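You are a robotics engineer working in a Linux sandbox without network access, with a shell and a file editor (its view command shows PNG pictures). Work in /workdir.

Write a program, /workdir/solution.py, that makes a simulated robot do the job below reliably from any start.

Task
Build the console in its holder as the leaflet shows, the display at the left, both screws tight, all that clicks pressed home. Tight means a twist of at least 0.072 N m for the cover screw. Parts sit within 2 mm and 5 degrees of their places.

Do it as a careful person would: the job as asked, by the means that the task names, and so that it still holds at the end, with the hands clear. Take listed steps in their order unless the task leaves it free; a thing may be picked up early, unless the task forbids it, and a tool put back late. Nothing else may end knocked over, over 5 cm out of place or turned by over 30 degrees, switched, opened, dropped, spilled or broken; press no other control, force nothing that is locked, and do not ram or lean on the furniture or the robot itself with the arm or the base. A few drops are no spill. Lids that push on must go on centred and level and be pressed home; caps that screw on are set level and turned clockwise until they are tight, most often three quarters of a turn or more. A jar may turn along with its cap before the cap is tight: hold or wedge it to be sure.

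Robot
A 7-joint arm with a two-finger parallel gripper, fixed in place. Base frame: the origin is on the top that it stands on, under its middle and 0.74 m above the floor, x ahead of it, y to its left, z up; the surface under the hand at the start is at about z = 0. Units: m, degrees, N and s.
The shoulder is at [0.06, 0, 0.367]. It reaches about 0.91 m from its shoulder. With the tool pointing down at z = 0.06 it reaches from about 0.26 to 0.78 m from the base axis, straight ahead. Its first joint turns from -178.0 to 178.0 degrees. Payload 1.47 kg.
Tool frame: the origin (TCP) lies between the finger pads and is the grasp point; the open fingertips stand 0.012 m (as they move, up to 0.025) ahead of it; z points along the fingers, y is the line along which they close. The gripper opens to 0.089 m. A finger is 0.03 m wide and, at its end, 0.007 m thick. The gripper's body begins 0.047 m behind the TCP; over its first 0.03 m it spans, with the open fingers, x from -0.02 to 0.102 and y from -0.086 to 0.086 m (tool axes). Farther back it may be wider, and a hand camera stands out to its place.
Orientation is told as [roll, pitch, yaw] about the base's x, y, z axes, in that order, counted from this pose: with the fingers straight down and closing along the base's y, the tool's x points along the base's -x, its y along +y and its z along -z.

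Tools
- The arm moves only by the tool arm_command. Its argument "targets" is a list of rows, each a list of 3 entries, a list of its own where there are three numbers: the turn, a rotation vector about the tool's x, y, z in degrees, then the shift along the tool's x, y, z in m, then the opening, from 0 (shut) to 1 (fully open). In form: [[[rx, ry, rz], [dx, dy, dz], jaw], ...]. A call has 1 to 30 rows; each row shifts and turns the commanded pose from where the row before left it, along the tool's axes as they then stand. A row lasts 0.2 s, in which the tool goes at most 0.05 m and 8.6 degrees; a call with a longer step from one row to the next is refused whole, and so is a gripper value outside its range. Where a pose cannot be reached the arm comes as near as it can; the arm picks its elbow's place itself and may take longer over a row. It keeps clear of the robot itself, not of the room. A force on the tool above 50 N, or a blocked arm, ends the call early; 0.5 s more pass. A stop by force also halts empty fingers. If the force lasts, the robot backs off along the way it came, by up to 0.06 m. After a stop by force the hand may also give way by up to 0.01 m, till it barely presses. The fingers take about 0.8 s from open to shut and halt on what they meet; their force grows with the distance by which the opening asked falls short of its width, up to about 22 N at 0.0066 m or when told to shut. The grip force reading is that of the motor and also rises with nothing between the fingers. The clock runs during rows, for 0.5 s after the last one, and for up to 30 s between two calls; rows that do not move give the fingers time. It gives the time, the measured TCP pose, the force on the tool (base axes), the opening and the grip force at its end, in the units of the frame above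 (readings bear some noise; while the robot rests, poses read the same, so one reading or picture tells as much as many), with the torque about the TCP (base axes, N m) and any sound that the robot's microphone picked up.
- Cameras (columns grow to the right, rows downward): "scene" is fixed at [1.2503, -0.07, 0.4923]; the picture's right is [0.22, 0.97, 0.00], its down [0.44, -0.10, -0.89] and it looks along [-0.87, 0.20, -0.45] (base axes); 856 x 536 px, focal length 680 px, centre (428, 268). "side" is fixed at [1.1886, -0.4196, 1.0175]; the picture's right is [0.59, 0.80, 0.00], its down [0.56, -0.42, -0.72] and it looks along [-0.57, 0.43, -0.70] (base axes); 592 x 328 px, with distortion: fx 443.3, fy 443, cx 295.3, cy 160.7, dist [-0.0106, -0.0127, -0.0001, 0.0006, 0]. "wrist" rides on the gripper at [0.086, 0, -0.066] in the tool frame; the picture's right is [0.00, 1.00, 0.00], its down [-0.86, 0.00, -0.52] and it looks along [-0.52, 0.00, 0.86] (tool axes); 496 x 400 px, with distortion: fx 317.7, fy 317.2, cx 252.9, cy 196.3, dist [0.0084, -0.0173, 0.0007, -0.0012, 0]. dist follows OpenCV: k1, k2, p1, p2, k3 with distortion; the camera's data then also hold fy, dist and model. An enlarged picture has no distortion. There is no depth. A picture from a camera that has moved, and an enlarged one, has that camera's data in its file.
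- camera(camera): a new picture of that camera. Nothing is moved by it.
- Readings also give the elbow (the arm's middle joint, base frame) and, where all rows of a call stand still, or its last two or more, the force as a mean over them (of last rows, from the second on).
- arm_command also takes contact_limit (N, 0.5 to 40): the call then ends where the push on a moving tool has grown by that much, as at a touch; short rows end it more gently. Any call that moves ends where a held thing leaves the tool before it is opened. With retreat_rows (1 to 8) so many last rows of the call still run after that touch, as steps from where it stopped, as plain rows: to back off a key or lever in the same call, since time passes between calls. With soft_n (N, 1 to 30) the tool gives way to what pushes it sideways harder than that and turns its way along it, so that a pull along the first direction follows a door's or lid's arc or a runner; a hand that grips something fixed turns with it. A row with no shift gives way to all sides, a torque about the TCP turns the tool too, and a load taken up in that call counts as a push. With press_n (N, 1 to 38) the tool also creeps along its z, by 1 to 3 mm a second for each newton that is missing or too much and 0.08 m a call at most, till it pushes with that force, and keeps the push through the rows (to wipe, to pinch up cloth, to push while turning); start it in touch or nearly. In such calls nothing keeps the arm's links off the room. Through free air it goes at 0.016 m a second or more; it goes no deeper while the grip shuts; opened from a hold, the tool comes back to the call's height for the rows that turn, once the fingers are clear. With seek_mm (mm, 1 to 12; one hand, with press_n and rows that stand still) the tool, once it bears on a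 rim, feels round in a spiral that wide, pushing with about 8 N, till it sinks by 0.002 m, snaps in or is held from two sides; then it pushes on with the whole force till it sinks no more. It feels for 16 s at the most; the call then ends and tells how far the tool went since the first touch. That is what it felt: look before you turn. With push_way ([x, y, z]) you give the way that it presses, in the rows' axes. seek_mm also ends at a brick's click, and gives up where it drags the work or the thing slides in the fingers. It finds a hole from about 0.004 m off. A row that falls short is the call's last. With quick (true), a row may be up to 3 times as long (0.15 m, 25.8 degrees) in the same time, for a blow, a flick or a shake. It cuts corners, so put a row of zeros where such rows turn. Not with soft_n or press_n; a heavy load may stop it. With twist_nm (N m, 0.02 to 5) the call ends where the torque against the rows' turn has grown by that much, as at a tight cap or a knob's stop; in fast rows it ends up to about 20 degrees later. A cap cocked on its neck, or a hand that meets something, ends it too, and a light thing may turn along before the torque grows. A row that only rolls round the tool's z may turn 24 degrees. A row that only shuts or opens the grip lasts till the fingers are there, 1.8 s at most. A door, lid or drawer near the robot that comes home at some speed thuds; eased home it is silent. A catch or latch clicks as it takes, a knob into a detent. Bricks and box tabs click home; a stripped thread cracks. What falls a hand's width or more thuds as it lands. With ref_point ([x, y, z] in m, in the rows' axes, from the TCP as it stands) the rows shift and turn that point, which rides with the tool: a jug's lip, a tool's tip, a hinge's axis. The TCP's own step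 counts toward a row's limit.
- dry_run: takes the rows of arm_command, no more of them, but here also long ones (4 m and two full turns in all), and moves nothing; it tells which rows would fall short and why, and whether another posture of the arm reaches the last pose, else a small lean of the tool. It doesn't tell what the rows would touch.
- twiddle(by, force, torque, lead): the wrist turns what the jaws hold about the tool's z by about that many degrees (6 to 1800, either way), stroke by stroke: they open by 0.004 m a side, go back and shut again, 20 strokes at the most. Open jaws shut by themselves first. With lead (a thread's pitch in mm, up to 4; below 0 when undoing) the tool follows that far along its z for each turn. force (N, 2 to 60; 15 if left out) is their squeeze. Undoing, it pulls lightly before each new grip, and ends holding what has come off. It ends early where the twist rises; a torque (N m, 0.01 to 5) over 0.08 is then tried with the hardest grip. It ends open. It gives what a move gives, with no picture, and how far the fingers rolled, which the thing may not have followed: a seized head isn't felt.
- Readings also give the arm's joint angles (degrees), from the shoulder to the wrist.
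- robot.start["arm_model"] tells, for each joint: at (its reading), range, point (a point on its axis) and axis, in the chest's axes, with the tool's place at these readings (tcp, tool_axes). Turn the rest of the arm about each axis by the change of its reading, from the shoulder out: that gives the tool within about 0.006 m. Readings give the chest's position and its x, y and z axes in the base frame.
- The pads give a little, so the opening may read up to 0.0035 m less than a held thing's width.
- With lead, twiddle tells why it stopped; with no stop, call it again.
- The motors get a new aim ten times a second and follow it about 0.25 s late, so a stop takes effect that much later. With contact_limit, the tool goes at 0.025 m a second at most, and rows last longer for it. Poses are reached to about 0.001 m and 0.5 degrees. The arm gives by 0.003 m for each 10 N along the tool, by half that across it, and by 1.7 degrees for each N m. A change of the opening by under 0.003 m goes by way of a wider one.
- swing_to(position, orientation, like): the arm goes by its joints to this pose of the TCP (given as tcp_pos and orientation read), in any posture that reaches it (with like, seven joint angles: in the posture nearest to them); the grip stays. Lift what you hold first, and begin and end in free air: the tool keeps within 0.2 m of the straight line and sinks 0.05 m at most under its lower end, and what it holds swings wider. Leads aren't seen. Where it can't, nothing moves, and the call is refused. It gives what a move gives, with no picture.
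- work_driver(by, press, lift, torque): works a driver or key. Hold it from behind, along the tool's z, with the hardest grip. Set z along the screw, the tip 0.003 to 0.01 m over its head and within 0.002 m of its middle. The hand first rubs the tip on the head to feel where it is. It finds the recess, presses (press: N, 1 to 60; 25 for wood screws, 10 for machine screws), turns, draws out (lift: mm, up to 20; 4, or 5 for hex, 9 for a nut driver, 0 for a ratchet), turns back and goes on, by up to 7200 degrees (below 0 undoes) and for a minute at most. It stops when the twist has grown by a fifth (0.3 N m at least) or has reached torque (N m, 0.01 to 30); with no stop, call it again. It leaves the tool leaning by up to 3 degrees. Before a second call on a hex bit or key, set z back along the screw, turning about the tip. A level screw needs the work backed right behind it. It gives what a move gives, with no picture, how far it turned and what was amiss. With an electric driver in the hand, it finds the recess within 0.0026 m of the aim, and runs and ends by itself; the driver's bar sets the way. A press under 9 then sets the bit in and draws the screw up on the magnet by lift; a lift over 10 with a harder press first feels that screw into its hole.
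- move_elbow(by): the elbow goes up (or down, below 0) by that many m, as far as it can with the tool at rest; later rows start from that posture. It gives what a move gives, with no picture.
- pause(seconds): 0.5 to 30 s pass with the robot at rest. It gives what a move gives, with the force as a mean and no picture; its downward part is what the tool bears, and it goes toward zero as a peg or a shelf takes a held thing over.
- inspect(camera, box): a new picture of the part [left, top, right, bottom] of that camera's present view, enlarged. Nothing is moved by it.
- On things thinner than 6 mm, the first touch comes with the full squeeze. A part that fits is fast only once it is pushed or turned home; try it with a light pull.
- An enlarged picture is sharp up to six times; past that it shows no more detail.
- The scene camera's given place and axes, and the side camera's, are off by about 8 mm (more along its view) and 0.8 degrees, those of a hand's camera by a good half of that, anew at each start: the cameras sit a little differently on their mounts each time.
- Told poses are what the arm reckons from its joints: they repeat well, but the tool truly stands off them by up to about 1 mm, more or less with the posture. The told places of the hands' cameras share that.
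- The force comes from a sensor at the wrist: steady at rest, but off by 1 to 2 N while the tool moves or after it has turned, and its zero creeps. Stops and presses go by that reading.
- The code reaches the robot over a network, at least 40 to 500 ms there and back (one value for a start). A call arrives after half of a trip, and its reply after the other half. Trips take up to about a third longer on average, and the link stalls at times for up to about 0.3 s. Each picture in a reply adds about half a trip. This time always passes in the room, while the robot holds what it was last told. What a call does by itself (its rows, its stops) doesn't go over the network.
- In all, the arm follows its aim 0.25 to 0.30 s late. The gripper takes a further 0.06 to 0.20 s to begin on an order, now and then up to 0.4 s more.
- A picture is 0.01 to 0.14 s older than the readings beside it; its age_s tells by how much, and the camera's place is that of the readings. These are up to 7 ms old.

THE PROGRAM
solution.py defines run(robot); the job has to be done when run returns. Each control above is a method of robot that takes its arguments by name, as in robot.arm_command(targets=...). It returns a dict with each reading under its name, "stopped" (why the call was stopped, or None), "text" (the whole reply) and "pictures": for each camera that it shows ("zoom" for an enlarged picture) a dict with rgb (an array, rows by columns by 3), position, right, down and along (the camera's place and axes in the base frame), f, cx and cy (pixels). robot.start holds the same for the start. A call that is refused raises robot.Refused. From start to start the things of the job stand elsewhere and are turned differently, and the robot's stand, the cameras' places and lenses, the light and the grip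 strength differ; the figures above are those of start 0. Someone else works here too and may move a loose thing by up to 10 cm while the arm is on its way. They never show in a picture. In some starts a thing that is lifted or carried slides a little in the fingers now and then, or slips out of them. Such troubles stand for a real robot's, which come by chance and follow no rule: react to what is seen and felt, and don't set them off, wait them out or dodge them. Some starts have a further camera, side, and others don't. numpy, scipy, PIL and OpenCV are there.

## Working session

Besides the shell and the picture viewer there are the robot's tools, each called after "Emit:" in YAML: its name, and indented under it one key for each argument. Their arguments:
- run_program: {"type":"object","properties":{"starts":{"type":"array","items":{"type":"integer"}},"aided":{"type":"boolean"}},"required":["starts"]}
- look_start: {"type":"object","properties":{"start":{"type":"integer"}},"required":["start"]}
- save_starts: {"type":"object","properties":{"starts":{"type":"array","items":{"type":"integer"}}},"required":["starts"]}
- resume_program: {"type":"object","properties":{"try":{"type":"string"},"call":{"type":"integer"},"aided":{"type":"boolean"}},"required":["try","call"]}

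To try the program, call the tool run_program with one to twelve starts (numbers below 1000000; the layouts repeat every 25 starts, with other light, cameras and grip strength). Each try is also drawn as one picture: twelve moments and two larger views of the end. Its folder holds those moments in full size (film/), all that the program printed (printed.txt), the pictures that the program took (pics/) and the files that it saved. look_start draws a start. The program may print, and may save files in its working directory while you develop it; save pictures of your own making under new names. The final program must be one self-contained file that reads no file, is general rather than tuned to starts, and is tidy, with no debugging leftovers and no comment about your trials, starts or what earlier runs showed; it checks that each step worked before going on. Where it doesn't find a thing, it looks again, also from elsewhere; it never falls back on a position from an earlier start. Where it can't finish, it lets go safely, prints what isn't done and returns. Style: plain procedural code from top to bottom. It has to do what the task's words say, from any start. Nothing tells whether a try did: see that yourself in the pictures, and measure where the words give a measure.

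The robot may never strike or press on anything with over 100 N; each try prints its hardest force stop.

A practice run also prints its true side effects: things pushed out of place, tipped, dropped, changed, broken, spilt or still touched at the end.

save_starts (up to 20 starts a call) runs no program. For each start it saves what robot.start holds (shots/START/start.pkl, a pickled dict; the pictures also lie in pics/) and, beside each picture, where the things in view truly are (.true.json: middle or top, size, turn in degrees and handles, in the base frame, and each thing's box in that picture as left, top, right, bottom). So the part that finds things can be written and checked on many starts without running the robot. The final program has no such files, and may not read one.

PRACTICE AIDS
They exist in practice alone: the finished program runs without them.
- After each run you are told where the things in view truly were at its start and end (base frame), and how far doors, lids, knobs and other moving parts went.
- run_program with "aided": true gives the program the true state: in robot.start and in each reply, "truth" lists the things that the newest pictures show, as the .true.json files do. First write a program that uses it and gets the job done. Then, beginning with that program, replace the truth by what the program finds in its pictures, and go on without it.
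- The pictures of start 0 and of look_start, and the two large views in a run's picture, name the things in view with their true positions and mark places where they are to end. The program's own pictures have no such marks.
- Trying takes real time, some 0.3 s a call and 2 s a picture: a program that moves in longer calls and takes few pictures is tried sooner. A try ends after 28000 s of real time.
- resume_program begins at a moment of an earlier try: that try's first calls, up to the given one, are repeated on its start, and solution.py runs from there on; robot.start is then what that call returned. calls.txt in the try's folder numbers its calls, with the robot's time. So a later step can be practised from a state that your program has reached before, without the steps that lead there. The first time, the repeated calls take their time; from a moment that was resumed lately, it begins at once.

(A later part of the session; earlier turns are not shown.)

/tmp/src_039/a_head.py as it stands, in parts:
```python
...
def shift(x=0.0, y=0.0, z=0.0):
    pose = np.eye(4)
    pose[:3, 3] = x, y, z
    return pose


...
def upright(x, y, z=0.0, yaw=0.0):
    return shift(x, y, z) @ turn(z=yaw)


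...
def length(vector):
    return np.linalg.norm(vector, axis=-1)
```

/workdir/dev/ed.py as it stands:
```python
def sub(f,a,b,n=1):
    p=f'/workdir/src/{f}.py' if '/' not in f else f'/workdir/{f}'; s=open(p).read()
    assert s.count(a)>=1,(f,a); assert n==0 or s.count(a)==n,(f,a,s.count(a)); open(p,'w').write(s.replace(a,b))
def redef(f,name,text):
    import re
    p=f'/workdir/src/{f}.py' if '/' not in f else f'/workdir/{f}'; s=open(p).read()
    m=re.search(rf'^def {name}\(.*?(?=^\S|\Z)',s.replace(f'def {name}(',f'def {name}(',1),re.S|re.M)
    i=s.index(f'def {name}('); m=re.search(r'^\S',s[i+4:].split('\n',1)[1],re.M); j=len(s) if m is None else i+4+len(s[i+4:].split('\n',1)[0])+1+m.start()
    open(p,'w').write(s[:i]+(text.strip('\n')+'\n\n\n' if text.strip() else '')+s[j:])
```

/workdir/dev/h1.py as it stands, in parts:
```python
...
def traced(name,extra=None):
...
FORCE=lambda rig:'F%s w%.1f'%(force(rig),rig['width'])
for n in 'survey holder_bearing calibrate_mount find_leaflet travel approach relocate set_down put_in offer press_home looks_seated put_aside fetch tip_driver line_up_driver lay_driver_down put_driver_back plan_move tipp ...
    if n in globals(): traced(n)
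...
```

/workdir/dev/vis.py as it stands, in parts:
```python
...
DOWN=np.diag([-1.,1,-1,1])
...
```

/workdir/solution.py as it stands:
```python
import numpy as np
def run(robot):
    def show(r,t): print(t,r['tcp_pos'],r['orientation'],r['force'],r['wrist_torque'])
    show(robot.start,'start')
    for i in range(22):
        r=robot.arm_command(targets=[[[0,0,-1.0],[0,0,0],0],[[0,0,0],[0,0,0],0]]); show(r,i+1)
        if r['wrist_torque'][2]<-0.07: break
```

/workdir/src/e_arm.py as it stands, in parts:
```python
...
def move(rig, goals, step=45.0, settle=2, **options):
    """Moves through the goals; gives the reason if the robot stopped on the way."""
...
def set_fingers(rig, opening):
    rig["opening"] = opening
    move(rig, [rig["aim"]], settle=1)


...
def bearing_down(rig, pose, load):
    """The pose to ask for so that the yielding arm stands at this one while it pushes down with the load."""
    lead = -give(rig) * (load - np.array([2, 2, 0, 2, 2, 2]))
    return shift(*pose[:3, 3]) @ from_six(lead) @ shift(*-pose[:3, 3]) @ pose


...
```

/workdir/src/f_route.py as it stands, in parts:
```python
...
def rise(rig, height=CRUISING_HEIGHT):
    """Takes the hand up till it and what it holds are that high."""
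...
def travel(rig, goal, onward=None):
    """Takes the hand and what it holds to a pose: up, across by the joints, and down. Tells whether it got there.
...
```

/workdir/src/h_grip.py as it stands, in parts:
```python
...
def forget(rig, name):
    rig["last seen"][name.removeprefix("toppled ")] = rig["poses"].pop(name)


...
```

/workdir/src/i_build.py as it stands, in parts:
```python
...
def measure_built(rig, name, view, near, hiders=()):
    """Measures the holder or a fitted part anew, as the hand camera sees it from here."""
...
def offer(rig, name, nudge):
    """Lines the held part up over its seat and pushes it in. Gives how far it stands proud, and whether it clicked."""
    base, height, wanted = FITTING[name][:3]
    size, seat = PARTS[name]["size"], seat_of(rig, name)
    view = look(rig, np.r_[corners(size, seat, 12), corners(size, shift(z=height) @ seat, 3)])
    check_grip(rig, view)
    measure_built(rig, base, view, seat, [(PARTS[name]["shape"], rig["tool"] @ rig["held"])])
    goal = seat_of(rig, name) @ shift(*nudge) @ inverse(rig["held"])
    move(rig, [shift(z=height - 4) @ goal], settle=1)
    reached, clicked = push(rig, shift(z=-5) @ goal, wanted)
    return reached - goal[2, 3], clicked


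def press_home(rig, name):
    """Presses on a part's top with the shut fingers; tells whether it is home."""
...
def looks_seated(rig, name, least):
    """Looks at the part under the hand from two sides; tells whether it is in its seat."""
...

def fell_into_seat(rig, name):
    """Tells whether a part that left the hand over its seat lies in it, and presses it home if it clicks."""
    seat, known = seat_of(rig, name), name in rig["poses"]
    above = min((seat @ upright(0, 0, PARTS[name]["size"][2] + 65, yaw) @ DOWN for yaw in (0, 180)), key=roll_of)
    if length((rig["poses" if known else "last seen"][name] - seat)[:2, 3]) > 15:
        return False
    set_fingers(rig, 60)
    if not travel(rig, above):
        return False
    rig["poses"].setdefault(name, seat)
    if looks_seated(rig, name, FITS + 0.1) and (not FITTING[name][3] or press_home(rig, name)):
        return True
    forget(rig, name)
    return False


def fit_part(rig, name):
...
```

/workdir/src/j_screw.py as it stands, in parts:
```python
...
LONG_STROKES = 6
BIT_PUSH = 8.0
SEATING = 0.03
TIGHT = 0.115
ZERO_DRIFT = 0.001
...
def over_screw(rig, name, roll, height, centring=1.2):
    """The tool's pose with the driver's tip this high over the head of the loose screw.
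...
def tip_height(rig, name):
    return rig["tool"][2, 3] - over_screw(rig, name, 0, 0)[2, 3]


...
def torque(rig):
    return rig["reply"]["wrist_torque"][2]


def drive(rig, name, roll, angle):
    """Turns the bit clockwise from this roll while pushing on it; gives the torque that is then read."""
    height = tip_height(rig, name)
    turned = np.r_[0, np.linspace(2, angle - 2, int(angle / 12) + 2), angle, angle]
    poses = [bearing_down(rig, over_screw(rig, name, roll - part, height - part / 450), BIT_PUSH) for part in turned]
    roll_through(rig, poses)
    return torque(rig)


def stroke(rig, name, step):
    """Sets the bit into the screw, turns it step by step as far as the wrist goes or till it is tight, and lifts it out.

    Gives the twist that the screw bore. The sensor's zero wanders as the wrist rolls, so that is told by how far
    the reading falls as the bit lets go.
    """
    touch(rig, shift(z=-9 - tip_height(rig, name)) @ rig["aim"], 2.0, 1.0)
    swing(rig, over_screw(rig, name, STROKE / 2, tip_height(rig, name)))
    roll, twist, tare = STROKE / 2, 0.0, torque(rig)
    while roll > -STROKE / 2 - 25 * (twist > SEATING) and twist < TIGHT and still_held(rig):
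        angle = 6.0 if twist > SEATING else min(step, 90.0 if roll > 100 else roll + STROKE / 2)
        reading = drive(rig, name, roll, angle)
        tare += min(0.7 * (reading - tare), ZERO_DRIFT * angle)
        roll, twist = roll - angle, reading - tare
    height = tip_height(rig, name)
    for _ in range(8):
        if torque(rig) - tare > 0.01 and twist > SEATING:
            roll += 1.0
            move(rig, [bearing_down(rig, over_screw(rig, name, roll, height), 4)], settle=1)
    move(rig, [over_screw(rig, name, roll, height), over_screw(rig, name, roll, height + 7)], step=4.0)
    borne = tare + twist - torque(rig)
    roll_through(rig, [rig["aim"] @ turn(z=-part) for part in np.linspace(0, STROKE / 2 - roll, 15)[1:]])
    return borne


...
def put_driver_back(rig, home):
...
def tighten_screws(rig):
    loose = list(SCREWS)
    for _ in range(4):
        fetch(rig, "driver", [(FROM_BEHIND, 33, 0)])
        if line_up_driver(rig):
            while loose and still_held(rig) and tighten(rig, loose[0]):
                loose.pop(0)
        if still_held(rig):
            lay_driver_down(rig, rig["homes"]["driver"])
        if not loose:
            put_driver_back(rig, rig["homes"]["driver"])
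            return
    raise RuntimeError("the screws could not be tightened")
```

```bash
cd /workdir && cat > /tmp/e5.py <<'EOF'
exec(open('/workdir/dev/ed.py').read())
sub('j_screw','''    height = tip_height(rig, name)
    for _ in range(8):
        if torque(rig) - tare > 0.01 and twist > SEATING:
            roll += 1.0
            move(rig, [bearing_down(rig, over_screw(rig, name, roll, height), 4)], settle=1)
    move(rig, [over_screw''','''    height, roll = tip_height(rig, name), roll + BIT_PLAY / 2
    move(rig, [bearing_down(rig, over_screw(rig, name, roll, height), 4)], settle=1)
    move(rig, [over_screw''')
sub('j_screw','BIT_PUSH = 8.0\n','BIT_PUSH = 8.0\nBIT_PLAY = 11.0\n')
sub('j_screw','''    Gives the twist that the screw bore. The sensor's''','''    The bit is eased back into its play first, or it would cling and lift the console.
    Gives the twist that the screw bore. The sensor's''')
sub('j_screw','''            put_driver_back(rig, rig["homes"]["driver"])
            return
''','''            put_driver_back(rig, rig["homes"]["driver"])
            if not lies_in_seat(rig, "cover"):
                rig["built"].remove("cover")
                fit_part(rig, "cover")
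            return
''')
redef('i_build','seat_of','''def base_of(rig, name):
    """What a part goes onto. Once the cover is screwed to the shell, the two go into the holder as one."""
    return "holder" if name == "cover" and any(rig["strokes"].values()) else FITTING[name][0]


def seat_of(rig, name):
    base = base_of(rig, name)
    if base == "holder":
        return rig["holder"] @ shift(*PARTS[name]["seat"])
    return rig["poses"][base] @ shift(*np.subtract(PARTS[name]["seat"], PARTS[base]["seat"]))
''')
sub('i_build','''    base, height, wanted = FITTING[name][:3]
''','''    height, wanted = FITTING[name][1:3]
''')
sub('i_build','measure_built(rig, base, view, seat,','measure_built(rig, base_of(rig, name), view, seat,')
redef('i_build','fell_into_seat','''def lies_in_seat(rig, name):
    """Takes the empty hand over a part's seat, and tells whether the part lies in it."""
    above = [seat_of(rig, name) @ upright(0, 0, PARTS[name]["size"][2] + 65, yaw) @ DOWN for yaw in (0, 180)]
    rise(rig)
    set_fingers(rig, 60)
    return travel(rig, min(above, key=roll_of)) and looks_seated(rig, name, FITS + 0.1)


def fell_into_seat(rig, name):
    """Tells whether a part that left the hand over its seat lies in it, and presses it home if it clicks."""
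    seat, known = seat_of(rig, name), name in rig["poses"]
    if length((rig["poses" if known else "last seen"][name] - seat)[:2, 3]) > 15:
        return False
    rig["poses"].setdefault(name, seat)
    if lies_in_seat(rig, name) and (not FITTING[name][3] or press_home(rig, name)):
        return True
    forget(rig, name)
    return False
''')
EOF
python /tmp/e5.py; cat dev/mk.py; cat src/f_route.py | sed -n 46,53p;  sed -n 74,184p src/f_route.py
```

```text
"""mk.py            -> solution.py with harness
mk.py RUN CALL   -> resume harness
mk.py final"""
import sys,glob,pickle,base64,zlib
s=''.join(open(f).read() for f in sorted(glob.glob('/workdir/src/[a-z]_*.py')))
if sys.argv[1:]!=['final']: s+=open('/workdir/dev/h1.py').read()
if len(sys.argv)>2:
    R=pickle.load(open(glob.glob(f'/workdir/runs/{sys.argv[1]}*')[0]+'/rigs.pkl','rb')); c=int(sys.argv[2])
    s+=f'''
_nm,_a,_rig,_w=pickle.loads(zlib.decompress(base64.b64decode({base64.b64encode(zlib.compress(R[c]))!r})))
CALLS[0]={c}
def new_rig(robot):
    rig=dict(_rig,robot=robot,wrist=dict(_w,rgb=np.zeros((400,496,3),np.uint8))); rig['finger sights']=[0]; note(rig,robot.start if 'tcp_pos' in robot.start else robot.pause(seconds=0.5))
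    rig['fixtures']['wall']=(WALL,rig['fixtures']['wall'][1])
    return rig
def survey(rig): pass
STEPS=STEPS[STEPS.index(_a[0]) if _nm=='fit_part' else 10:]
'''
    if len(sys.argv)>3: s+=f'STEPS=STEPS[:{sys.argv[3]}]\n'
open('/workdir/solution.py','w').write(s)
    return solid_round(0, 0, 0, high, long / 2) if long == wide else solid_box(0, 0, 0, high, long, wide)


def obstacles(rig, *skipped):
    parts = [(bulk(name), pose) for name, pose in rig["poses"].items() if name not in skipped]
    return [(TABLE, np.eye(4)), (STAND, np.eye(4))] + list(rig["fixtures"].values()) + parts



def clear_postures(rig, goal):
    return [angles for angles in postures(rig, goal) if arm_is_clear(rig, angles)] if in_reach(goal) else []


def way_up(pose, points, things, height=CRUISING_HEIGHT):
    """Poses from this one up to the cruising height, if need be drawing away from what overhangs it."""
    rise = shift(z=max(0.0, height - apply(pose, points)[:, 2].min()))
    outward = pose[:2, 3] - SHOULDER[:2]
    outward = outward / length(outward) * (1 if length(outward) < 450 else -1)
    margins = np.minimum(5.0, gaps_to(things, points, [pose]) - 1)
    for distance in (0, 40, 80, 130, 180):
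        away = shift(*distance * outward)
        for first in (40, LEAST_LIFT) if distance else (0,):
            lift = shift(z=min(first, rise[2, 3]))
            way = [pose] + [lift @ pose, lift @ away @ pose] * (first > 0) + [rise @ away @ pose]
            poses = between(pose, way[1:], 12.0)
            if all(map(in_reach, poses)) and gaps_to(things, points, way[-1:]).min() > 14:
                if np.all(gaps_to(things, points, poses) > margins):
                    return way
    return None


def follow(rig, angles, way):
    """The postures by which the arm goes along a way, from this one at its start; empty if it cannot."""
    trail = [angles]
    for pose in between(way[0], way[1:]):
        trail.append(posture(rig, pose, trail[-1]))
        if trail[-1] is None:
            return []
    return trail


def swing_is_clear(rig, first, last, points, things):
    steps = np.linspace(first, last, int(np.abs((last - first) / JOINT_STEP).max()) + 2)
    return gaps_to(things, points, [arm_at(rig, angles)[2] for angles in steps[1:]]).min() > 12


def swings_to(rig, last, points, things):
    """Postures by way of which the arm gets to the last one clear of all things, or None."""
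    stops = [np.array(rig["reply"]["joint angles"], float), last]
    if swing_is_clear(rig, *stops, points, things):
        return [last]
    for angles in stops[:2]:
        pose = arm_at(rig, angles)[2]
        arm = pose[:2, 3] - SHOULDER[:2]
        for lift, inward in ((50, 0), (60, 0.5), (120, 0), (120, 1), (220, 1), (300, 1)):
            stops.append(posture(rig, shift(*inward * arm * (430 / length(arm) - 1), lift) @ pose, angles))
    stops = np.array([angles * [ahead, 1, 1, 1, 1, 1, 1] for ahead in (1, 0) for angles in stops if angles is not None])
    costs = 10 + length((stops - stops[:, None]) / JOINT_STEP)
    while True:
        before, route = shortest_path(costs, indices=0, return_predecessors=True)[1], [1]
        while route[0] > 0:
            route.insert(0, before[route[0]])
        if route[0] < 0:
            return None
        blocked = [(a, b) for a, b in zip(route, route[1:]) if not swing_is_clear(rig, stops[a], stops[b], points, things)]
        if not blocked:
            return list(stops[route[1:]])
        costs[tuple(np.transpose(blocked))] = np.inf


def rise(rig, height=CRUISING_HEIGHT):
    """Takes the hand up till it and what it holds are that high."""
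    points, things, lifted = moving_points(rig), obstacles(rig, rig["holding"]), shift(z=LEAST_LIFT) @ rig["aim"]
    backing = [rig["aim"], lifted, lifted @ shift(z=-STAND_OFF)]
    way = way_up(rig["aim"], points, things, height) or backing + (way_up(backing[-1], points, things, height) or [])
    if length((way[-1] - way[0])[:3, 3]) > 8:
        move(rig, way[1:], step=30.0, settle=0)


def cross_to(rig, goal, stops):
    """Swings the arm through these postures, the last of which is the goal's; tells whether it got there."""
    for angles in stops:
        first = np.array(rig["reply"]["joint angles"])
        stages = np.linspace(first, angles, int(np.abs(angles - first)[:6].max() / 70) + 2)
        for start, end in zip(stages, stages[1:]):
            pose = goal if np.allclose(end, stops[-1]) else arm_at(rig, end)[2]
            try:
                stopped = swing(rig, pose, end)
            except rig["robot"].Refused:
                stopped = move(rig, [arm_at(rig, part)[2] for part in np.linspace(start, end, 13)[1:-1]] + [pose], settle=1)
            if stopped or np.abs(end - rig["reply"]["joint angles"]).max() > 30:
                return False
    return True


def travel(rig, goal, onward=None):
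    """Takes the hand and what it holds to a pose: up, across by the joints, and down. Tells whether it got there.

    The arm arrives in a posture from which it can go on to the onward pose.
    """
    points, things = moving_points(rig), obstacles(rig, rig["holding"])
    onward = goal if onward is None else onward
    finals = clear_postures(rig, onward)
    finals.sort(key=lambda angles: strain(angles) + length(angles - rig["reply"]["joint angles"]) / (60 if rig["holding"] else 400))
    for height in (CRUISING_HEIGHT, 150.0, 230.0):
        way = way_up(goal, points, things, height)
        for final in finals if way else ():
            rise(rig, height)
            if rig["holding"] and not still_held(rig):
                return False
            trail = follow(rig, final, [onward] + way)
            stops = trail and swings_to(rig, trail[-1], points, things)
            if stops and cross_to(rig, way[-1], stops):
                return not move(rig, way[-2::-1], step=30.0, settle=1) and length((rig["tool"] - goal)[:3, 3]) < 4
            if rig["holding"] and not still_held(rig):
                return False
    return False
```

```bash
cd /workdir && python dev/mk.py 044_start117 703 && cat >> solution.py <<'EOF'
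traced('lies_in_seat')
def survey(rig):
    if not lies_in_seat(rig, "cover"):
        rig["built"].remove("cover")
        fit_part(rig, "cover")
EOF
sed -n 700,704p runs/044_start117/calls.txt
```

```text
700 993.5 s arm_command
701 994.8 s arm_command
702 996.5 s arm_command
703 997.7 s arm_command
704 999.3 s arm_command
```

Emit:
resume_program:
  try: "044_start117"
  call: 702

```text
start 117: the program ran to its end; ended at 1186 s after 152 calls; force stops 0; side effects: none; picture: runs/047_start117/film.png
truly, at the start (base frame, m): console shell middle [0.641, -0.315, 0.013], turned 168.0 degrees; display board middle [0.502, 0.06, 0.008], turned -123.0 degrees; key board middle [0.494, -0.069, 0.017], turned 4.0 degrees; console cover middle [0.183, -0.273, 0.013], turned 180.0 degrees; green button middle [0.277, -0.06, 0.011], turned 99.0 degrees; yellow button middle [0.151, -0.204, 0.011], turned 11.0 degrees; red button middle [0.347, -0.068, 0.011], turned 90.0 degrees; cover screw middle [0.205, -0.207, 0.009], turned 180.0 degrees; beeper middle [0.595, -0.177, 0.008], turned 69.0 degrees; display window middle [0.844, -0.113, 0.005], turned 124.0 degrees; speed knob middle [0.17, -0.142, 0.008], turned -87.0 degrees; safety tag middle [0.402, -0.338, 0.012], turned 122.0 degrees; console leaflet middle [0.407, -0.509, 0.133], turned 180.0 degrees
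truly, at the end (base frame, m): console shell middle [0.38, -0.15, 0.021], turned -180.0 degrees; display board middle [0.448, -0.149, 0.023], turned 180.0 degrees; key board middle [0.344, -0.149, 0.032], turned -180.0 degrees; console cover middle [0.38, -0.149, 0.029], turned -180.0 degrees; green button middle [0.38, -0.149, 0.033], turned 114.0 degrees; yellow button middle [0.359, -0.149, 0.033], turned 71.0 degrees; red button middle [0.338, -0.149, 0.033], turned 105.0 degrees; cover screw middle [0.256, -0.15, 0.032], turned 163.0 degrees; display window middle [0.448, -0.149, 0.039], turned 180.0 degrees; speed knob middle [0.312, -0.149, 0.046], turned -42.0 degrees; safety tag middle [0.279, -0.149, 0.049], turned 180.0 degrees; cross screwdriver middle [0.107, -0.346, 0.015], turned -4.0 degrees; console leaflet middle [0.407, -0.509, 0.133], turned 180.0 degrees
The console is built.
calls 855 time 1186 cpu 7 odd 0
```

```bash
cd /workdir && cut -c1-170 runs/047_start117/trace.txt | head -70
```

```text
 703    0.0 lies_in_seat  cover
 705  997.4   travel  <380.8 -150.6 106.5 y0.1 t0.0> -> True
 707 1001.6   looks_seated  cover 0.65
 710 1003.3     refine cover [0, 1] 0.62 [-0.85, -0.2, 1.66, -0.0, -0.0, -0.04]
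 710 1003.3     refine cover [0, 1] 0.63 [-0.86, -0.32, 0.98, 0.0, -0.0, -0.05]
 710 1003.3     refine cover [0, 1] 0.70 [-0.14, 0.04, 0.84, 0.0, -0.01, -0.13]
 710 1003.3     refine cover [0, 1] 0.82 [0.58, -0.0, 0.01, 0.0, -0.01, -0.14]
 710 1003.3     refine cover [0, 1] 0.60 [-1.55, -0.21, 1.67, -0.0, -0.0, -0.04]
 710 1003.3     refine cover [0, 1] 0.92 [0.18, 0.08, -1.28, -0.12, -1.09, -0.1]
 710 1003.3   looks_seated -> False
 710 1003.3 lies_in_seat -> False
 710 1003.3 fit_part  cover
 710 1003.3   fetch  cover ((<-0.0 0.0 27.9 y180.0 t0.0> 58.6 0.00586) (<0.0 -0.0 27.9 y-0.0 t0.0> 58.6 1.35))
 710 1003.3     take  cover <377.8 -150.1 19.2 y179.9 t1.1> <-0.0 0.0 27.9 y180.0 t0.0> 58.6
 711 1005.3       approach  cover <377.8 -150.1 19.2 y179.9 t1.1> <-0.0 0.0 27.9 y180.0 t0.0>
 711 1005.3         travel  <319.7 -150.2 118.3 y-0.1 t1.1> <378.4 -150.1 47.2 y-0.1 t1.1> -> True
 714 1007.3         close_fit cover <377.8 -150.1 19.2 y179.9 t1.1> ()[2] -> (<377.9 -150.1 19.3 y179.9 t1.0> 0.937)
 716 1009.4         close_fit cover <377.9 -150.1 19.3 y179.9 t1.0> ( )[2, 3] -> (<377.9 -150.0 18.8 y179.9 t1.2> 0.909)
 716 1009.4       approach -> <377.9 -150.0 18.8 y179.9 t1.2>
 720 1015.1       refine cover [4] 0.93 [-0.24, -0.15, -0.0, -0.09, -0.02, 0.06]
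 720 1015.1     take -> True F[ 0.2 -0.5  0.3] w59.2
 720 1015.1   fetch -> None
 720 1015.1   put_in  cover
 720 1015.1     travel  <380.6 -150.4 84.8 y0.2 t0.3> -> True
 723 1019.1     offer  cover (0 0)
 724 1019.1       check_grip  
 724 1019.1         refine cover [5] 0.88 [0.01, -0.05, -0.06, -0.29, 0.03, -0.01]
 724 1019.1       check_grip -> None [  0.1   0.   28.5  -0.2 179.8   0.5]
 724 1019.1       refine holder [5] 0.00 [0.0, 0.0, 0.0, 0.0, 0.0, 0.0]
 725 1020.4       push  <380.6 -150.3 39.9 y0.2 t0.4> 12 -> (44.1 False) F[ 0.4 -0.2  0.5] w58.7
 732 1030.3     offer -> (-0.81 False)
 732 1030.3     release  <380.8 -150.6 15.7 y-179.9 t0.0> 5 -> None F[ 0.1 -0.2 -0.4] w63.6
 734 1033.0     looks_seated  cover 0.45
 737 1034.7       refine cover [6, 7] 0.96 [-0.1, -0.15, 0.0, -0.0, 0.01, -0.13]
 737 1034.7       refine cover [6, 7] 0.96 [0.96, -0.16, -0.86, -0.0, 0.01, -0.13]
 737 1034.7       refine cover [6, 7] 0.96 [1.99, 0.36, -2.16, -0.0, 0.01, -0.13]
 737 1034.7       refine cover [6, 7] 0.64 [0.47, -0.22, -1.37, 0.0, 0.0, -0.14]
 737 1034.7       refine cover [6, 7] 0.96 [0.43, -0.69, -0.69, -0.0, 0.01, -0.13]
 737 1034.7       refine cover [6, 7] 0.96 [-0.02, -0.03, 0.11, -0.13, 0.09, -0.0]
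 737 1034.7     looks_seated -> True
 737 1034.7   put_in -> True
 737 1034.7 fit_part -> None
 737 1034.7 fit_part  window
 737 1034.7   fetch  window ((<-0.0 0.0 29.4 y180.0 t0.0> 34 0.00341) (<0.0 -0.0 29.4 y-0.0 t0.0> 34 1.46))
 737 1034.7     relocate  window ((<-0.0 0.0 29.4 y180.0 t0.0> 34 0.00341) (<0.0 -0.0 29.4 y-0.0 t0.0> 34 1.46))
 737 1034.7       plan_move  window  -> ((<845.1 -111.8 0.0 y124.3 t0.0> <0.0 10.2 25.5 y-90.0 t48.0> 71.5) <530.0 0.0 0.0 y132.4 t0.0>)
 737 1034.7       take  window <845.1 -111.8 0.0 y124.3 t0.0> <0.0 10.2 25.5 y-90.0 t48.0> 71.5
 738 1037.2         approach  window <845.1 -111.8 0.0 y124.3 t0.0> <0.0 10.2 25.5 y-90.0 t48.0>
 738 1037.2           travel  <821.3 -128.0 109.5 y34.3 t48.0> <836.7 -117.5 25.5 y34.3 t48.0> -> True
 742 1043.6           close_fit window <845.1 -111.8 0.0 y124.3 t0.0> ()[8] -> (<844.8 -112.3 0.6 y124.3 t0.0> 0.985)
 744 1045.6           close_fit window <844.8 -112.3 0.6 y124.3 t0.0> ( )[8, 9] -> (<845.1 -112.5 0.1 y124.4 t0.0> 0.796)
 744 1045.6         approach -> <845.1 -112.5 0.1 y124.4 t0.0>
 748 1051.4         refine window [10] 0.53 [0.01, -0.12, -0.0, -0.01, 0.01, -0.41]
 748 1051.4       take -> True F[-0.   0.1 -0.1] w71.9
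 748 1051.4       set_down  <530.0 0.0 0.0 y132.4 t0.0>
 748 1051.4         travel  <522.5 -7.1 44.0 y42.9 t47.9> -> True
 754 1062.2         check_grip  
 754 1062.2           refine window [11] 0.69 [-0.08, -0.45, -0.42, -0.14, -0.22, -0.6]
 754 1062.2           refine window [11] 0.82 [0.06, 0.31, 1.23, 1.23, -0.31, 0.09]
 754 1062.2         check_grip -> None [ -12.5   -0.1   27.5 -104.7  102.5  -38.1]
 754 1062.2         lower  <523.7 -5.7 29.0 y43.9 t40.6> -> None F[0.3 0.4 0.2] w71.9
 759 1068.3         release  <530.0 0.0 0.0 y132.4 t0.0> -> None F[-0.2  0.3 -0.3] w80.7
 761 1071.2       set_down -> True
 761 1071.2     relocate -> None
 761 1071.2     take  window <530.0 0.0 0.0 y132.4 t0.0> <-0.0 0.0 29.4 y180.0 t0.0> 34
 763 1073.8       approach  window <530.0 0.0 0.0 y132.4 t0.0> <-0.0 0.0 29.4 y180.0 t0.0>
 763 1073.8         travel  <489.5 44.3 99.4 y-47.6 t0.0> <530.0 -0.0 29.4 y-47.6 t0.0> -> True
 767 1078.2         close_fit window <530.0 0.0 0.0 y132.4 t0.0> ()[12] -> (<530.1 -1.6 0.2 y133.2 t0.0> 0.982)
 769 1080.1         close_fit window <530.1 -1.6 0.2 y133.2 t0.0> ( )[12, 13] -> (<529.6 -1.4 -1.6 y133.3 t0.0> 0.833)
 769 1080.1       approach -> <529.6 -1.4 -1.6 y133.3 t0.0>
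```

```bash
cd /workdir && sed -i 's/stand_up fell_into_seat look_near/stand_up fell_into_seat lies_in_seat look_near/' dev/h1.py && python dev/mk.py && for s in 100 104 120 122 107; do echo == $s; grep '!' runs/044_start$s/trace.txt | grep -v REFUSED | cut -c1-160; done; export OMP_NUM_THREADS=1 OPENBLAS_NUM_THREADS=1; python dev/d3.py 0 4 2>&1 | tail -5
```

```text
== 100
 803 1075.5       !heard: pop
== 104
== 120
== 122
  65   71.6       !STOP arm_command stopped in row 3: the held thing left the tool; the commanded pose is now the measured one
  65   71.6     !travel failed -64 [-24.4, 47.9, -0.2, 85.0, 0.3, 47.0, -14.0] <635.5 -262.5 101.5 y-10.7 t0.1>
 101  100.6       !STOP arm_command stopped in row 3: the held thing left the tool; the commanded pose is now the measured one
 101  100.6     !travel failed -100 [-25.5, 48.5, -0.1, 84.0, 0.0, 47.5, -7.5] <633.2 -274.4 101.3 y-18.1 t0.1>
== 107
0 651 0 ['The console is built.'] 
4 654 0 ['The console is built.'] 
```

Emit:
run_program:
  starts: [109,111,112,113,116,119,121,123]

```text
start 109: the program ran to its end; ended at 1144 s after 783 calls; force stops 0; side effects: none; picture: runs/048_start109/film.png
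truly, at the start (base frame, m): console shell middle [0.5, 0.089, 0.013], turned -44.0 degrees; display board middle [0.324, -0.152, 0.008], turned 100.0 degrees; key board middle [0.22, 0.036, 0.017], turned -1.0 degrees; console cover middle [0.704, -0.193, 0.013], turned -44.0 degrees; green button middle [0.597, -0.294, 0.011], turned -48.0 degrees; yellow button middle [0.662, -0.251, 0.011], turned -152.0 degrees; red button middle [0.56, -0.098, 0.011], turned 150.0 degrees; cover screw middle [0.73, -0.328, 0.017], turned -45.0 degrees; cover screw middle [0.754, -0.352, 0.017], turned -45.0 degrees; beeper middle [0.239, 0.229, 0.008], turned -138.0 degrees; display window middle [0.284, 0.177, 0.005], turned 179.0 degrees; speed knob middle [0.521, -0.053, 0.008], turned -156.0 degrees; safety tag middle [0.507, -0.274, 0.012], turned 34.0 degrees; console leaflet middle [0.654, 0.18, 0.133], turned -42.0 degrees
truly, at the end (base frame, m): console shell middle [0.473, -0.121, 0.021], turned -45.0 degrees; display board middle [0.425, -0.073, 0.023], turned -45.0 degrees; key board middle [0.498, -0.146, 0.032], turned -45.0 degrees; console cover middle [0.474, -0.121, 0.029], turned -45.0 degrees; green button middle [0.473, -0.121, 0.033], turned -63.0 degrees; yellow button middle [0.488, -0.135, 0.033], turned -154.0 degrees; red button middle [0.503, -0.15, 0.033], turned 150.0 degrees; cover screw middle [0.386, -0.033, 0.032], turned -27.0 degrees; cover screw middle [0.561, -0.208, 0.032], turned -85.0 degrees; display window middle [0.425, -0.073, 0.039], turned 136.0 degrees; speed knob middle [0.521, -0.168, 0.046], turned 159.0 degrees; safety tag middle [0.545, -0.192, 0.049], turned -46.0 degrees; cross screwdriver middle [0.813, -0.143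, 0.015], turned 155.0 degrees; console leaflet middle [0.654, 0.18, 0.133], turned -42.0 degrees
The console is built.
calls 783 time 1144 cpu 55 odd 0

start 111: the program ran to its end; ended at 1312 s after 1032 calls; force stops 0; side effects: none; picture: runs/048_start111/film.png
truly, at the start (base frame, m): console shell middle [0.714, -0.249, 0.013], turned -178.0 degrees; display board middle [0.743, -0.06, 0.008], turned -86.0 degrees; key board middle [0.793, 0.107, 0.017], turned 168.0 degrees; console cover middle [0.277, -0.153, 0.013], turned 179.0 degrees; green button middle [0.512, -0.264, 0.011], turned -158.0 degrees; yellow button middle [0.537, 0.026, 0.011], turned 166.0 degrees; red button middle [0.305, 0.029, 0.011], turned 102.0 degrees; cover screw middle [0.288, 0.107, 0.009], turned -169.0 degrees; cover screw middle [0.232, -0.062, 0.009], turned 161.0 degrees; beeper middle [0.459, 0.056, 0.008], turned -20.0 degrees; display window middle [0.825, -0.082, 0.005], turned 126.0 degrees; speed knob middle [0.535, -0.179, 0.008], turned 128.0 degrees; safety tag middle [0.484, -0.147, 0.012], turned -116.0 degrees; console leaflet middle [0.48, -0.404, 0.133], turned -180.0 degrees; cross screwdriver middle [0.246, -0.242, 0.015], turned -6.0 degrees
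truly, at the end (base frame, m): console shell middle [0.48, -0.051, 0.021], turned -180.0 degrees; display board middle [0.548, -0.051, 0.023], turned -180.0 degrees; key board middle [0.443, -0.051, 0.032], turned -180.0 degrees; console cover middle [0.48, -0.051, 0.029], turned -180.0 degrees; green button middle [0.479, -0.051, 0.033], turned -128.0 degrees; yellow button middle [0.458, -0.051, 0.033], turned 166.0 degrees; red button middle [0.437, -0.051, 0.033], turned 102.0 degrees; cover screw middle [0.356, -0.051, 0.032], turned 174.0 degrees; cover screw middle [0.604, -0.05, 0.032], turned 160.0 degrees; display window middle [0.548, -0.051, 0.039], turned 180.0 degrees; speed knob middle [0.411, -0.051, 0.046], turned 143.0 degrees; safety tag middle [0.379, -0.051, 0.049], turned -180.0 degrees; cross screwdriver middle [0.247, -0.241, 0.015], turned -7.0 degrees; console leaflet middle [0.48, -0.404, 0.133], turned -180.0 degrees
The console is built.
calls 1032 time 1312 cpu 93 odd 5

start 112: the program ran to its end; ended at 147 s after 176 calls; force stops 0; side effects: none; picture: runs/048_start112/film.png
truly, at the start (base frame, m): console shell middle [0.265, 0.412, 0.013], turned 1.0 degrees; display board middle [0.313, 0.076, 0.008], turned -65.0 degrees; key board middle [-0.031, 0.256, 0.017], turned -104.0 degrees; console cover middle [0.586, 0.377, 0.013], turned 3.0 degrees; green button middle [0.668, 0.206, 0.011], turned -65.0 degrees; yellow button middle [0.477, 0.085, 0.011], turned -32.0 degrees; red button middle [0.494, 0.173, 0.011], turned -150.0 degrees; cover screw middle [0.525, 0.137, 0.009], turned 84.0 degrees; cover screw middle [0.616, 0.148, 0.009], turned -4.0 degrees; beeper middle [0.12, 0.35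, 0.008], turned 32.0 degrees; display window middle [0.199, 0.277, 0.005], turned -102.0 degrees; speed knob middle [0.442, 0.127, 0.008], turned -131.0 degrees; safety tag middle [0.61, 0.215, 0.012], turned -148.0 degrees; console leaflet middle [0.349, 0.61, 0.133], turned 1.0 degrees
truly, at the end (base frame, m): console shell middle [0.42, 0.25, 0.021], turned 0.0 degrees; display board middle [0.352, 0.25, 0.023], turned 0.0 degrees; key board middle [-0.015, 0.207, 0.017], turned -105.0 degrees; console cover middle [0.586, 0.377, 0.013], turned 3.0 degrees; green button middle [0.668, 0.206, 0.011], turned -65.0 degrees; yellow button middle [0.477, 0.085, 0.011], turned -32.0 degrees; red button middle [0.494, 0.173, 0.011], turned -150.0 degrees; cover screw middle [0.525, 0.137, 0.009], turned 84.0 degrees; cover screw middle [0.616, 0.148, 0.009], turned -4.0 degrees; beeper middle [0.12, 0.35, 0.008], turned 32.0 degrees; display window middle [0.199, 0.277, 0.005], turned -102.0 degrees; speed knob middle [0.442, 0.127, 0.008], turned -131.0 degrees; safety tag middle [0.61, 0.215, 0.012], turned -148.0 degrees; console leaflet middle [0.349, 0.61, 0.133], turned 1.0 degrees
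Stopped because the hand has no room to move the key board. Not done: key board, beeper, green button, yellow button, red button, cover, left screw, right screw, tightening the screws, window, knob, safety tag.
calls 176 time 145 cpu 36 odd 0

start 113: the program ran to its end; ended at 763 s after 634 calls; force stops 0; side effects: none; picture: runs/048_start113/film.png
truly, at the start (base frame, m): console shell middle [0.538, -0.077, 0.013], turned 153.0 degrees; display board middle [0.817, -0.049, 0.008], turned 164.0 degrees; key board middle [0.596, -0.349, 0.017], turned -127.0 degrees; console cover middle [0.321, -0.305, 0.013], turned 172.0 degrees; green button middle [0.161, -0.197, 0.011], turned 140.0 degrees; yellow button middle [0.216, -0.151, 0.011], turned -176.0 degrees; red button middle [0.294, -0.175, 0.011], turned -30.0 degrees; cover screw middle [0.26, -0.068, 0.009], turned -166.0 degrees; beeper middle [0.809, -0.166, 0.008], turned 48.0 degrees; display window middle [0.74, -0.355, 0.005], turned -37.0 degrees; speed knob middle [0.428, -0.396, 0.008], turned -100.0 degrees; safety tag middle [0.285, -0.104, 0.012], turned 60.0 degrees
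truly, at the end (base frame, m): console shell middle [0.479, -0.201, 0.021], turned 180.0 degrees; display board middle [0.547, -0.201, 0.023], turned -179.0 degrees; key board middle [0.443, -0.201, 0.032], turned -180.0 degrees; console cover middle [0.48, -0.201, 0.03], turned 180.0 degrees; green button middle [0.479, -0.201, 0.033], turned -160.0 degrees; yellow button middle [0.458, -0.201, 0.033], turned -128.0 degrees; red button middle [0.437, -0.201, 0.033], turned -15.0 degrees; cover screw middle [0.603, -0.201, 0.037], turned -166.0 degrees; beeper middle [0.376, -0.201, 0.019], turned 62.0 degrees; display window middle [0.74, -0.355, 0.005], turned -37.0 degrees; speed knob middle [0.429, -0.452, 0.008], turned 163.0 degrees; safety tag middle [0.285, -0.104, 0.012], turned 60.0 degrees; cross screwdriver middle [0.531, 0.044, 0.015], turned -67.0 degrees
Stopped because row 3 steps farther than a row can; nothing moved. Not done: tightening the screws, window, knob, safety tag.
calls 634 time 763 cpu 58 odd 7

start 116: the program ran to its end; ended at 1557 s after 949 calls; force stops 0; side effects: none; picture: runs/048_start116/film.png
truly, at the start (base frame, m): console shell middle [0.514, -0.243, 0.013], turned -179.0 degrees; display board middle [0.794, 0.031, 0.008], turned -156.0 degrees; key board middle [0.76, -0.206, 0.017], turned -38.0 degrees; console cover middle [0.289, -0.162, 0.013], turned 179.0 degrees; green button middle [0.271, 0.075, 0.011], turned 149.0 degrees; yellow button middle [0.312, 0.041, 0.011], turned -39.0 degrees; red button middle [0.283, -0.04, 0.011], turned -31.0 degrees; cover screw middle [0.217, -0.028, 0.009], turned 106.0 degrees; cover screw middle [0.214, -0.067, 0.009], turned 161.0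 degrees; beeper middle [0.542, -0.16, 0.008], turned -125.0 degrees; display window middle [0.64, 0.09, 0.005], turned -111.0 degrees; speed knob middle [0.431, 0.053, 0.008], turned -171.0 degrees; safety tag middle [0.29, -0.084, 0.012], turned -70.0 degrees
truly, at the end (base frame, m): console shell middle [0.481, -0.051, 0.021], turned -180.0 degrees; display board middle [0.549, -0.051, 0.023], turned 180.0 degrees; key board middle [0.444, -0.051, 0.032], turned 180.0 degrees; console cover middle [0.481, -0.051, 0.029], turned -180.0 degrees; green button middle [0.48, -0.051, 0.033], turned 134.0 degrees; yellow button middle [0.459, -0.051, 0.033], turned -53.0 degrees; red button middle [0.438, -0.051, 0.033], turned -16.0 degrees; cover screw middle [0.605, -0.051, 0.032], turned 100.0 degrees; cover screw middle [0.357, -0.051, 0.032], turned 174.0 degrees; beeper middle [0.378, -0.051, 0.019], turned -109.0 degrees; display window middle [0.549, -0.051, 0.039], turned 180.0 degrees; speed knob middle [0.412, -0.051, 0.046], turned 174.0 degrees; safety tag middle [0.38, -0.051, 0.049], turned 2.0 degrees; cross screwdriver middle [0.249, -0.246, 0.015], turned -2.0 degrees; console leaflet middle [0.492, -0.412, 0.133], turned -178.0 degrees
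The console is built.
calls 949 time 1556 cpu 77 odd 2

start 119: the program ran to its end; ended at 1283 s after 928 calls; force stops 0; side effects: none; picture: runs/048_start119/film.png
truly, at the start (base frame, m): console shell middle [0.254, 0.345, 0.013], turned 31.0 degrees; display board middle [0.239, 0.087, 0.008], turned -169.0 degrees; key board middle [0.213, 0.001, 0.017], turned 178.0 degrees; console cover middle [0.622, 0.317, 0.013], turned -2.0 degrees; green button middle [0.631, 0.089, 0.011], turned 44.0 degrees; yellow button middle [0.667, 0.175, 0.011], turned -15.0 degrees; red button middle [0.703, 0.212, 0.011], turned -169.0 degrees; cover screw middle [0.747, 0.124, 0.009], turned 156.0 degrees; cover screw middle [0.707, 0.153, 0.009], turned -125.0 degrees; beeper middle [0.027, 0.325, 0.008], turned 67.0 degrees; display window middle [0.48, 0.048, 0.005], turned -98.0 degrees; speed knob middle [0.427, 0.315, 0.008], turned 92.0 degrees; safety tag middle [0.451, 0.266, 0.012], turned 134.0 degrees; cross screwdriver middle [0.754, 0.395, 0.015], turned -178.0 degrees
truly, at the end (base frame, m): console shell middle [0.469, 0.199, 0.021], turned 0.0 degrees; display board middle [0.402, 0.2, 0.023], turned 0.0 degrees; key board middle [0.505, 0.199, 0.032], turned 0.0 degrees; console cover middle [0.47, 0.199, 0.029], turned 0.0 degrees; green button middle [0.469, 0.199, 0.033], turned 33.0 degrees; yellow button middle [0.49, 0.199, 0.033], turned -31.0 degrees; red button middle [0.511, 0.199, 0.033], turned 176.0 degrees; cover screw middle [0.593, 0.199, 0.032], turned -132.0 degrees; cover screw middle [0.345, 0.199, 0.032], turned -159.0 degrees; display window middle [0.402, 0.199, 0.039], turned 180.0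 degrees; speed knob middle [0.537, 0.199, 0.046], turned 47.0 degrees; safety tag middle [0.571, 0.199, 0.049], turned 180.0 degrees; cross screwdriver middle [0.755, 0.394, 0.008], turned -180.0 degrees; console leaflet middle [0.479, 0.562, 0.133], turned 3.0 degrees
The console is built.
calls 928 time 1283 cpu 71 odd 4

start 121: the program ran to its end; ended at 1295 s after 804 calls; force stops 0; side effects: none; picture: runs/048_start121/film.png
truly, at the start (base frame, m): console shell middle [0.701, -0.364, 0.013], turned -12.0 degrees; display board middle [0.794, -0.137, 0.008], turned -18.0 degrees; key board middle [0.599, -0.08, 0.017], turned -166.0 degrees; console cover middle [0.24, -0.315, 0.013], turned 178.0 degrees; green button middle [0.218, -0.199, 0.011], turned 67.0 degrees; yellow button middle [0.436, -0.049, 0.011], turned 93.0 degrees; red button middle [0.477, -0.085, 0.011], turned -61.0 degrees; cover screw middle [0.228, -0.139, 0.009], turned -53.0 degrees; cover screw middle [0.145, -0.169, 0.009], turned 2.0 degrees; beeper middle [0.695, -0.094, 0.008], turned 82.0 degrees; display window middle [0.71, -0.237, 0.005], turned 103.0 degrees; speed knob middle [0.293, -0.104, 0.008], turned 83.0 degrees; safety tag middle [0.492, -0.281, 0.012], turned -22.0 degrees; cross screwdriver middle [0.198, -0.386, 0.015], turned 2.0 degrees; console leaflet middle [0.408, -0.544, 0.133], turned -176.0 degrees
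truly, at the end (base frame, m): console shell middle [0.43, -0.199, 0.021], turned 180.0 degrees; display board middle [0.499, -0.2, 0.023], turned 180.0 degrees; key board middle [0.394, -0.199, 0.032], turned 180.0 degrees; console cover middle [0.431, -0.2, 0.029], turned 180.0 degrees; green button middle [0.43, -0.2, 0.033], turned 111.0 degrees; yellow button middle [0.409, -0.199, 0.033], turned 93.0 degrees; red button middle [0.388, -0.199, 0.033], turned -46.0 degrees; cover screw middle [0.306, -0.199, 0.032], turned -23.0 degrees; cover screw middle [0.554, -0.2, 0.032], turned 60.0 degrees; beeper middle [0.327, -0.199, 0.019], turned 97.0 degrees; display window middle [0.499, -0.2, 0.039], turned 180.0 degrees; speed knob middle [0.362, -0.199, 0.046], turned 113.0 degrees; safety tag middle [0.33, -0.199, 0.049], turned 0.0 degrees; cross screwdriver middle [0.197, -0.386, 0.015], turned 2.0 degrees; console leaflet middle [0.408, -0.544, 0.133], turned -176.0 degrees
The console is built.
calls 804 time 1295 cpu 55 odd 0

start 123: the program ran to its end; ended at 1397 s after 1028 calls; force stops 0; side effects: none; picture: runs/048_start123/film.png
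truly, at the start (base frame, m): console shell middle [0.658, -0.31, 0.013], turned 175.0 degrees; display board middle [0.845, -0.118, 0.008], turned -101.0 degrees; key board middle [0.538, 0.007, 0.017], turned 73.0 degrees; console cover middle [0.242, -0.266, 0.013], turned -176.0 degrees; green button middle [0.302, -0.126, 0.011], turned -39.0 degrees; yellow button middle [0.203, -0.02, 0.011], turned 86.0 degrees; red button middle [0.332, -0.028, 0.011], turned 98.0 degrees; cover screw middle [0.176, -0.098, 0.009], turned -48.0 degrees; beeper middle [0.445, -0.246, 0.008], turned -163.0 degrees; display window middle [0.769, -0.134, 0.005], turned 65.0 degrees; speed knob middle [0.449, -0.074, 0.008], turned -104.0 degrees; safety tag middle [0.214, -0.196, 0.012], turned -34.0 degrees; cross screwdriver middle [0.214, -0.365, 0.015], turned 1.0 degrees; console leaflet middle [0.418, -0.505, 0.133], turned 179.0 degrees
truly, at the end (base frame, m): console shell middle [0.48, -0.15, 0.021], turned -180.0 degrees; display board middle [0.549, -0.15, 0.023], turned -180.0 degrees; key board middle [0.444, -0.151, 0.032], turned 180.0 degrees; console cover middle [0.48, -0.151, 0.029], turned -180.0 degrees; green button middle [0.48, -0.151, 0.033], turned -54.0 degrees; yellow button middle [0.459, -0.151, 0.033], turned 101.0 degrees; red button middle [0.438, -0.151, 0.033], turned 98.0 degrees; cover screw middle [0.356, -0.15, 0.032], turned -132.0 degrees; cover screw middle [0.604, -0.15, 0.032], turned -42.0 degrees; beeper middle [0.377, -0.15, 0.019], turned -133.0 degrees; display window middle [0.548, -0.151, 0.039], turned 0.0 degrees; speed knob middle [0.412, -0.151, 0.046], turned -30.0 degrees; safety tag middle [0.379, -0.151, 0.049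], turned 0.0 degrees; cross screwdriver middle [0.213, -0.364, 0.015], turned 1.0 degrees; console leaflet middle [0.418, -0.505, 0.133], turned 179.0 degrees
The console is built.
calls 1028 time 1397 cpu 91 odd 8
```

```bash
cd /workdir; for s in 111 113 116 119 123; do echo == $s; grep '!' runs/048_start$s/trace.txt | grep -v "REFUSED swing\|travel failed" | cut -c1-160; done; tail -n 42 runs/048_start113/trace.txt | cut -c1-170; echo; tail -n 16 runs/048_start112/trace.txt | cut -c1-170; grep -B8 -A8 "heard: pop" runs/044_start100/trace.txt | cut -c1-150
```

```text
== 111
 346  395.0       !STOP arm_command stopped in row 1: the held thing left the tool; the commanded pose is now the measured one
 932 1208.0       !STOP swing_to the held thing left the tool; the commanded pose is now the measured one
== 113
 316  377.8       !STOP arm_command stopped in row 1: the held thing left the tool; the commanded pose is now the measured one
 510  603.2         !STOP arm_command stopped in row 1: the held thing left the tool; the commanded pose is now the measured one
 620  737.5         !REFUSED arm_command row 3 steps farther than a row can; nothing moved
== 116
 371  563.6       !STOP arm_command stopped in row 6: the held thing left the tool; the commanded pose is now the measured one
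== 119
 156  179.1           !heard: thud
 157  180.0           !STOP arm_command stopped in row 1: the held thing left the tool; the commanded pose is now the measured one
 464  559.7       !STOP arm_command stopped in row 2: the held thing left the tool; the commanded pose is now the measured one
== 123
  65   78.6       !STOP arm_command stopped in row 3: the held thing left the tool; the commanded pose is now the measured one
 102  113.8       !STOP swing_to the held thing left the tool; the commanded pose is now the measured one
 530  639.0         !STOP arm_command stopped in row 23: the held thing left the tool; the commanded pose is now the measured one
 571  663.8   line_up_driver 
 571  663.8     tip_driver  -42 4 <378.9 -340.5 26.0 y-177.3 t58.0>
 571  663.8       tipping_site  -42 (24.1 4) <378.9 -340.5 26.0 y-177.3 t58.0> -> <309.8 -343.8 0.0 y6.0 t42.0>
 571  663.8       travel  <362.8 -338.3 189.8 y6.0 t42.0>
 573  665.5         !REFUSED swing_to it found no way there; nothing moved
 575  672.6       travel -> True
 575  672.6       measure_driver  3 -> True [ 71.7   0.6 157.6]
 580  681.2     tip_driver -> True
 580  681.2     measure_driver  2.25 -> True [ 13.2   2.1 175.5]
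 583  683.6     measure_driver  2.25 -> True [  2.7   1.2 174.8]
 585  683.6   line_up_driver -> True
 585  683.6   tighten  left screw
 585  683.6     travel  <604.2 -201.4 230.8 y114.9 t0.0> -> True
 589  691.4     measure_driver  1.5 -> True [  1.6   0.1 170.4]
 592  691.4     refine cover [111] 0.85 [0.37, 0.82, -0.0, 0.0, 0.0, -0.05]
 593  693.5     stroke  left screw 180.0
 595  697.7       drive  left screw 135.0 90.0 -> 0.03 F[-2.1  1.3  8.1] w31.6 z207.2
 596  700.8       drive  left screw 45.0 180.0 -> 0.02 F[ 1.5 -1.3  6. ] w31.6 z207.3
 600  711.8     stroke -> 0.03
 601  712.7     measure_driver  1.5 -> True [  6.3  -0.3 169.9]
 604  712.7     refine cover [114] 0.77 [-0.16, 0.7, 0.0, 0.0, -0.0, -0.01]
 604  712.7     refine cover [114] 0.77 [-0.14, 0.09, -0.0, -0.0, 0.0, -0.02]
 605  714.9     stroke  left screw 180.0
 607  717.5       drive  left screw 135.0 90.0 -> 0.02 F[-0.9  2.1  3.9] w31.6 z207.4
 608  720.6       drive  left screw 45.0 180.0 -> 0.03 F[ 2.2 -0.6  5.9] w31.6 z207.1
 612  731.5     stroke -> 0.03
 613  732.4     measure_driver  1.5 -> True [ 12.3  -0.7 173.1]
 616  732.4     refine cover [117] 0.69 [0.19, 0.14, -0.0, -0.0, 0.0, -0.03]
 616  732.4     refine cover [117] 0.77 [-0.06, -0.24, -0.0, -0.0, 0.0, -0.04]
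 617  734.5     stroke  left screw 180.0
 619  737.5       drive  left screw 135.0 90.0
 620  737.5         !REFUSED arm_command row 3 steps farther than a row can; nothing moved
 620  737.5 lay_driver_down  <611.3 -210.4 210.2 y114.5 t0.7>
 620  737.5   tip_driver  58.0 23.0 <611.3 -210.4 210.2 y114.5 t0.7>
 620  737.5     tipping_site  58.0 (4.06 23.0) <611.3 -210.4 210.2 y114.5 t0.7> -> <572.2 -53.8 0.0 y-66.0 t58.0>
 620  737.5     travel  <509.8 86.2 106.3 y-66.0 t58.0>
 623  740.6       !REFUSED swing_to it found no way there; nothing moved
 626  750.8     travel -> True
 626  750.8     measure_driver  3 -> True [ 15.2  -0.1 172.7]
 631  759.4   tip_driver -> True
 631  759.4   release  <531.0 37.7 0.0 y-65.9 t0.0> 14 -> None F[ 0.  -0.1  0. ] w46.0
 633  762.4 lay_driver_down -> None

 145  131.1         travel  <-16.8 308.7 98.7 y75.8 t0.0> <-29.1 260.2 28.7 y75.8 t0.0> -> True
 148  133.9         close_fit key board <-30.2 255.9 -0.0 y-104.2 t0.0> ()[25] -> (<-30.8 254.9 -1.9 y-104.3 t0.0> 0.954)
 150  136.0         close_fit key board <-30.8 254.9 -1.9 y-104.3 t0.0> ( )[25, 26] -> (<-30.8 254.9 -1.9 y-104.3 t0.0> 0.258)
 150  136.0       approach -> None
 150  136.0     take -> False F[-1.7 -0.1 -0.4] w20.9
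 150  136.0     look_near  key board
 150  136.0       travel  <-62.7 348.1 318.0 y109.4 t11.6> -> True
 164  141.7       panorama 27
 164  141.7       travel  <52.3 369.0 318.0 y91.2 t11.6> -> True
 176  145.2       panorama 28
 176  145.2       spotted key board <-14.9 208.0 -0.0 y-105.0 t0.0>
 176  145.2       unknown: []
 176  145.2       refine key board [27, 28] 0.88 [0.35, 0.04, -0.55, -0.0, 0.0, 0.06]
 176  145.2     look_near -> (key board <-14.9 208.0 -0.0 y-105.0 t0.0>)
 176  145.2     relocate  key board ((<-4.5 0.0 28.7 y180.0 t0.0> 12 1.17) (<-4.5 -0.0 28.7 y-0.0 t0.0> 12 0.0125))
 176  145.2       plan_move  key board  -> None
 795 1065.2       check_grip -> None [  0.1  -0.3  30.7 179.9  -0.2   0.8]
 795 1065.2       refine cover [153] 0.28 [-0.23, 0.16, 0.0, 0.0, -0.0, -0.0]
 795 1065.2       refine cover [153] 0.89 [-0.22, -0.1, -0.0, -0.0, -0.0, -0.05]
 796 1066.5       push  <401.2 99.1 57.5 y-0.1 t0.5> 12
 797 1068.9         heard: snap
 802 1074.3       push -> (62.5 True) F[0.4 0.4 0.4] w34.0
 802 1074.3     offer -> (-0.0104 True)
 802 1074.3     release  <401.6 99.4 31.8 y0.1 t0.0> 5
 803 1075.5       !heard: pop
 804 1077.2     release -> None F[-0.1  0.   0. ] w38.9
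 804 1077.2   put_in -> True
 804 1077.2 fit_part -> None
 804 1077.2 fit_part  knob
 804 1077.2   fetch  knob ((<0.0 -0.0 31.7 y-0.0 t0.0> 23.5 0.000582))
 804 1077.2     take  knob <762.1 80.1 0.0 y-0.0 t0.0> <0.0 -0.0 31.7 y-0.0 t0.0> 23.5
 805 1078.6       approach  knob <762.1 80.1 0.0 y-0.0 t0.0> <0.0 -0.0 31.7 y-0.0 t0.0>
 805 1078.6         travel  <702.1 80.1 101.7 y-0.0 t0.0> <762.1 80.1 31.7 y-0.0 t0.0> -> True
```

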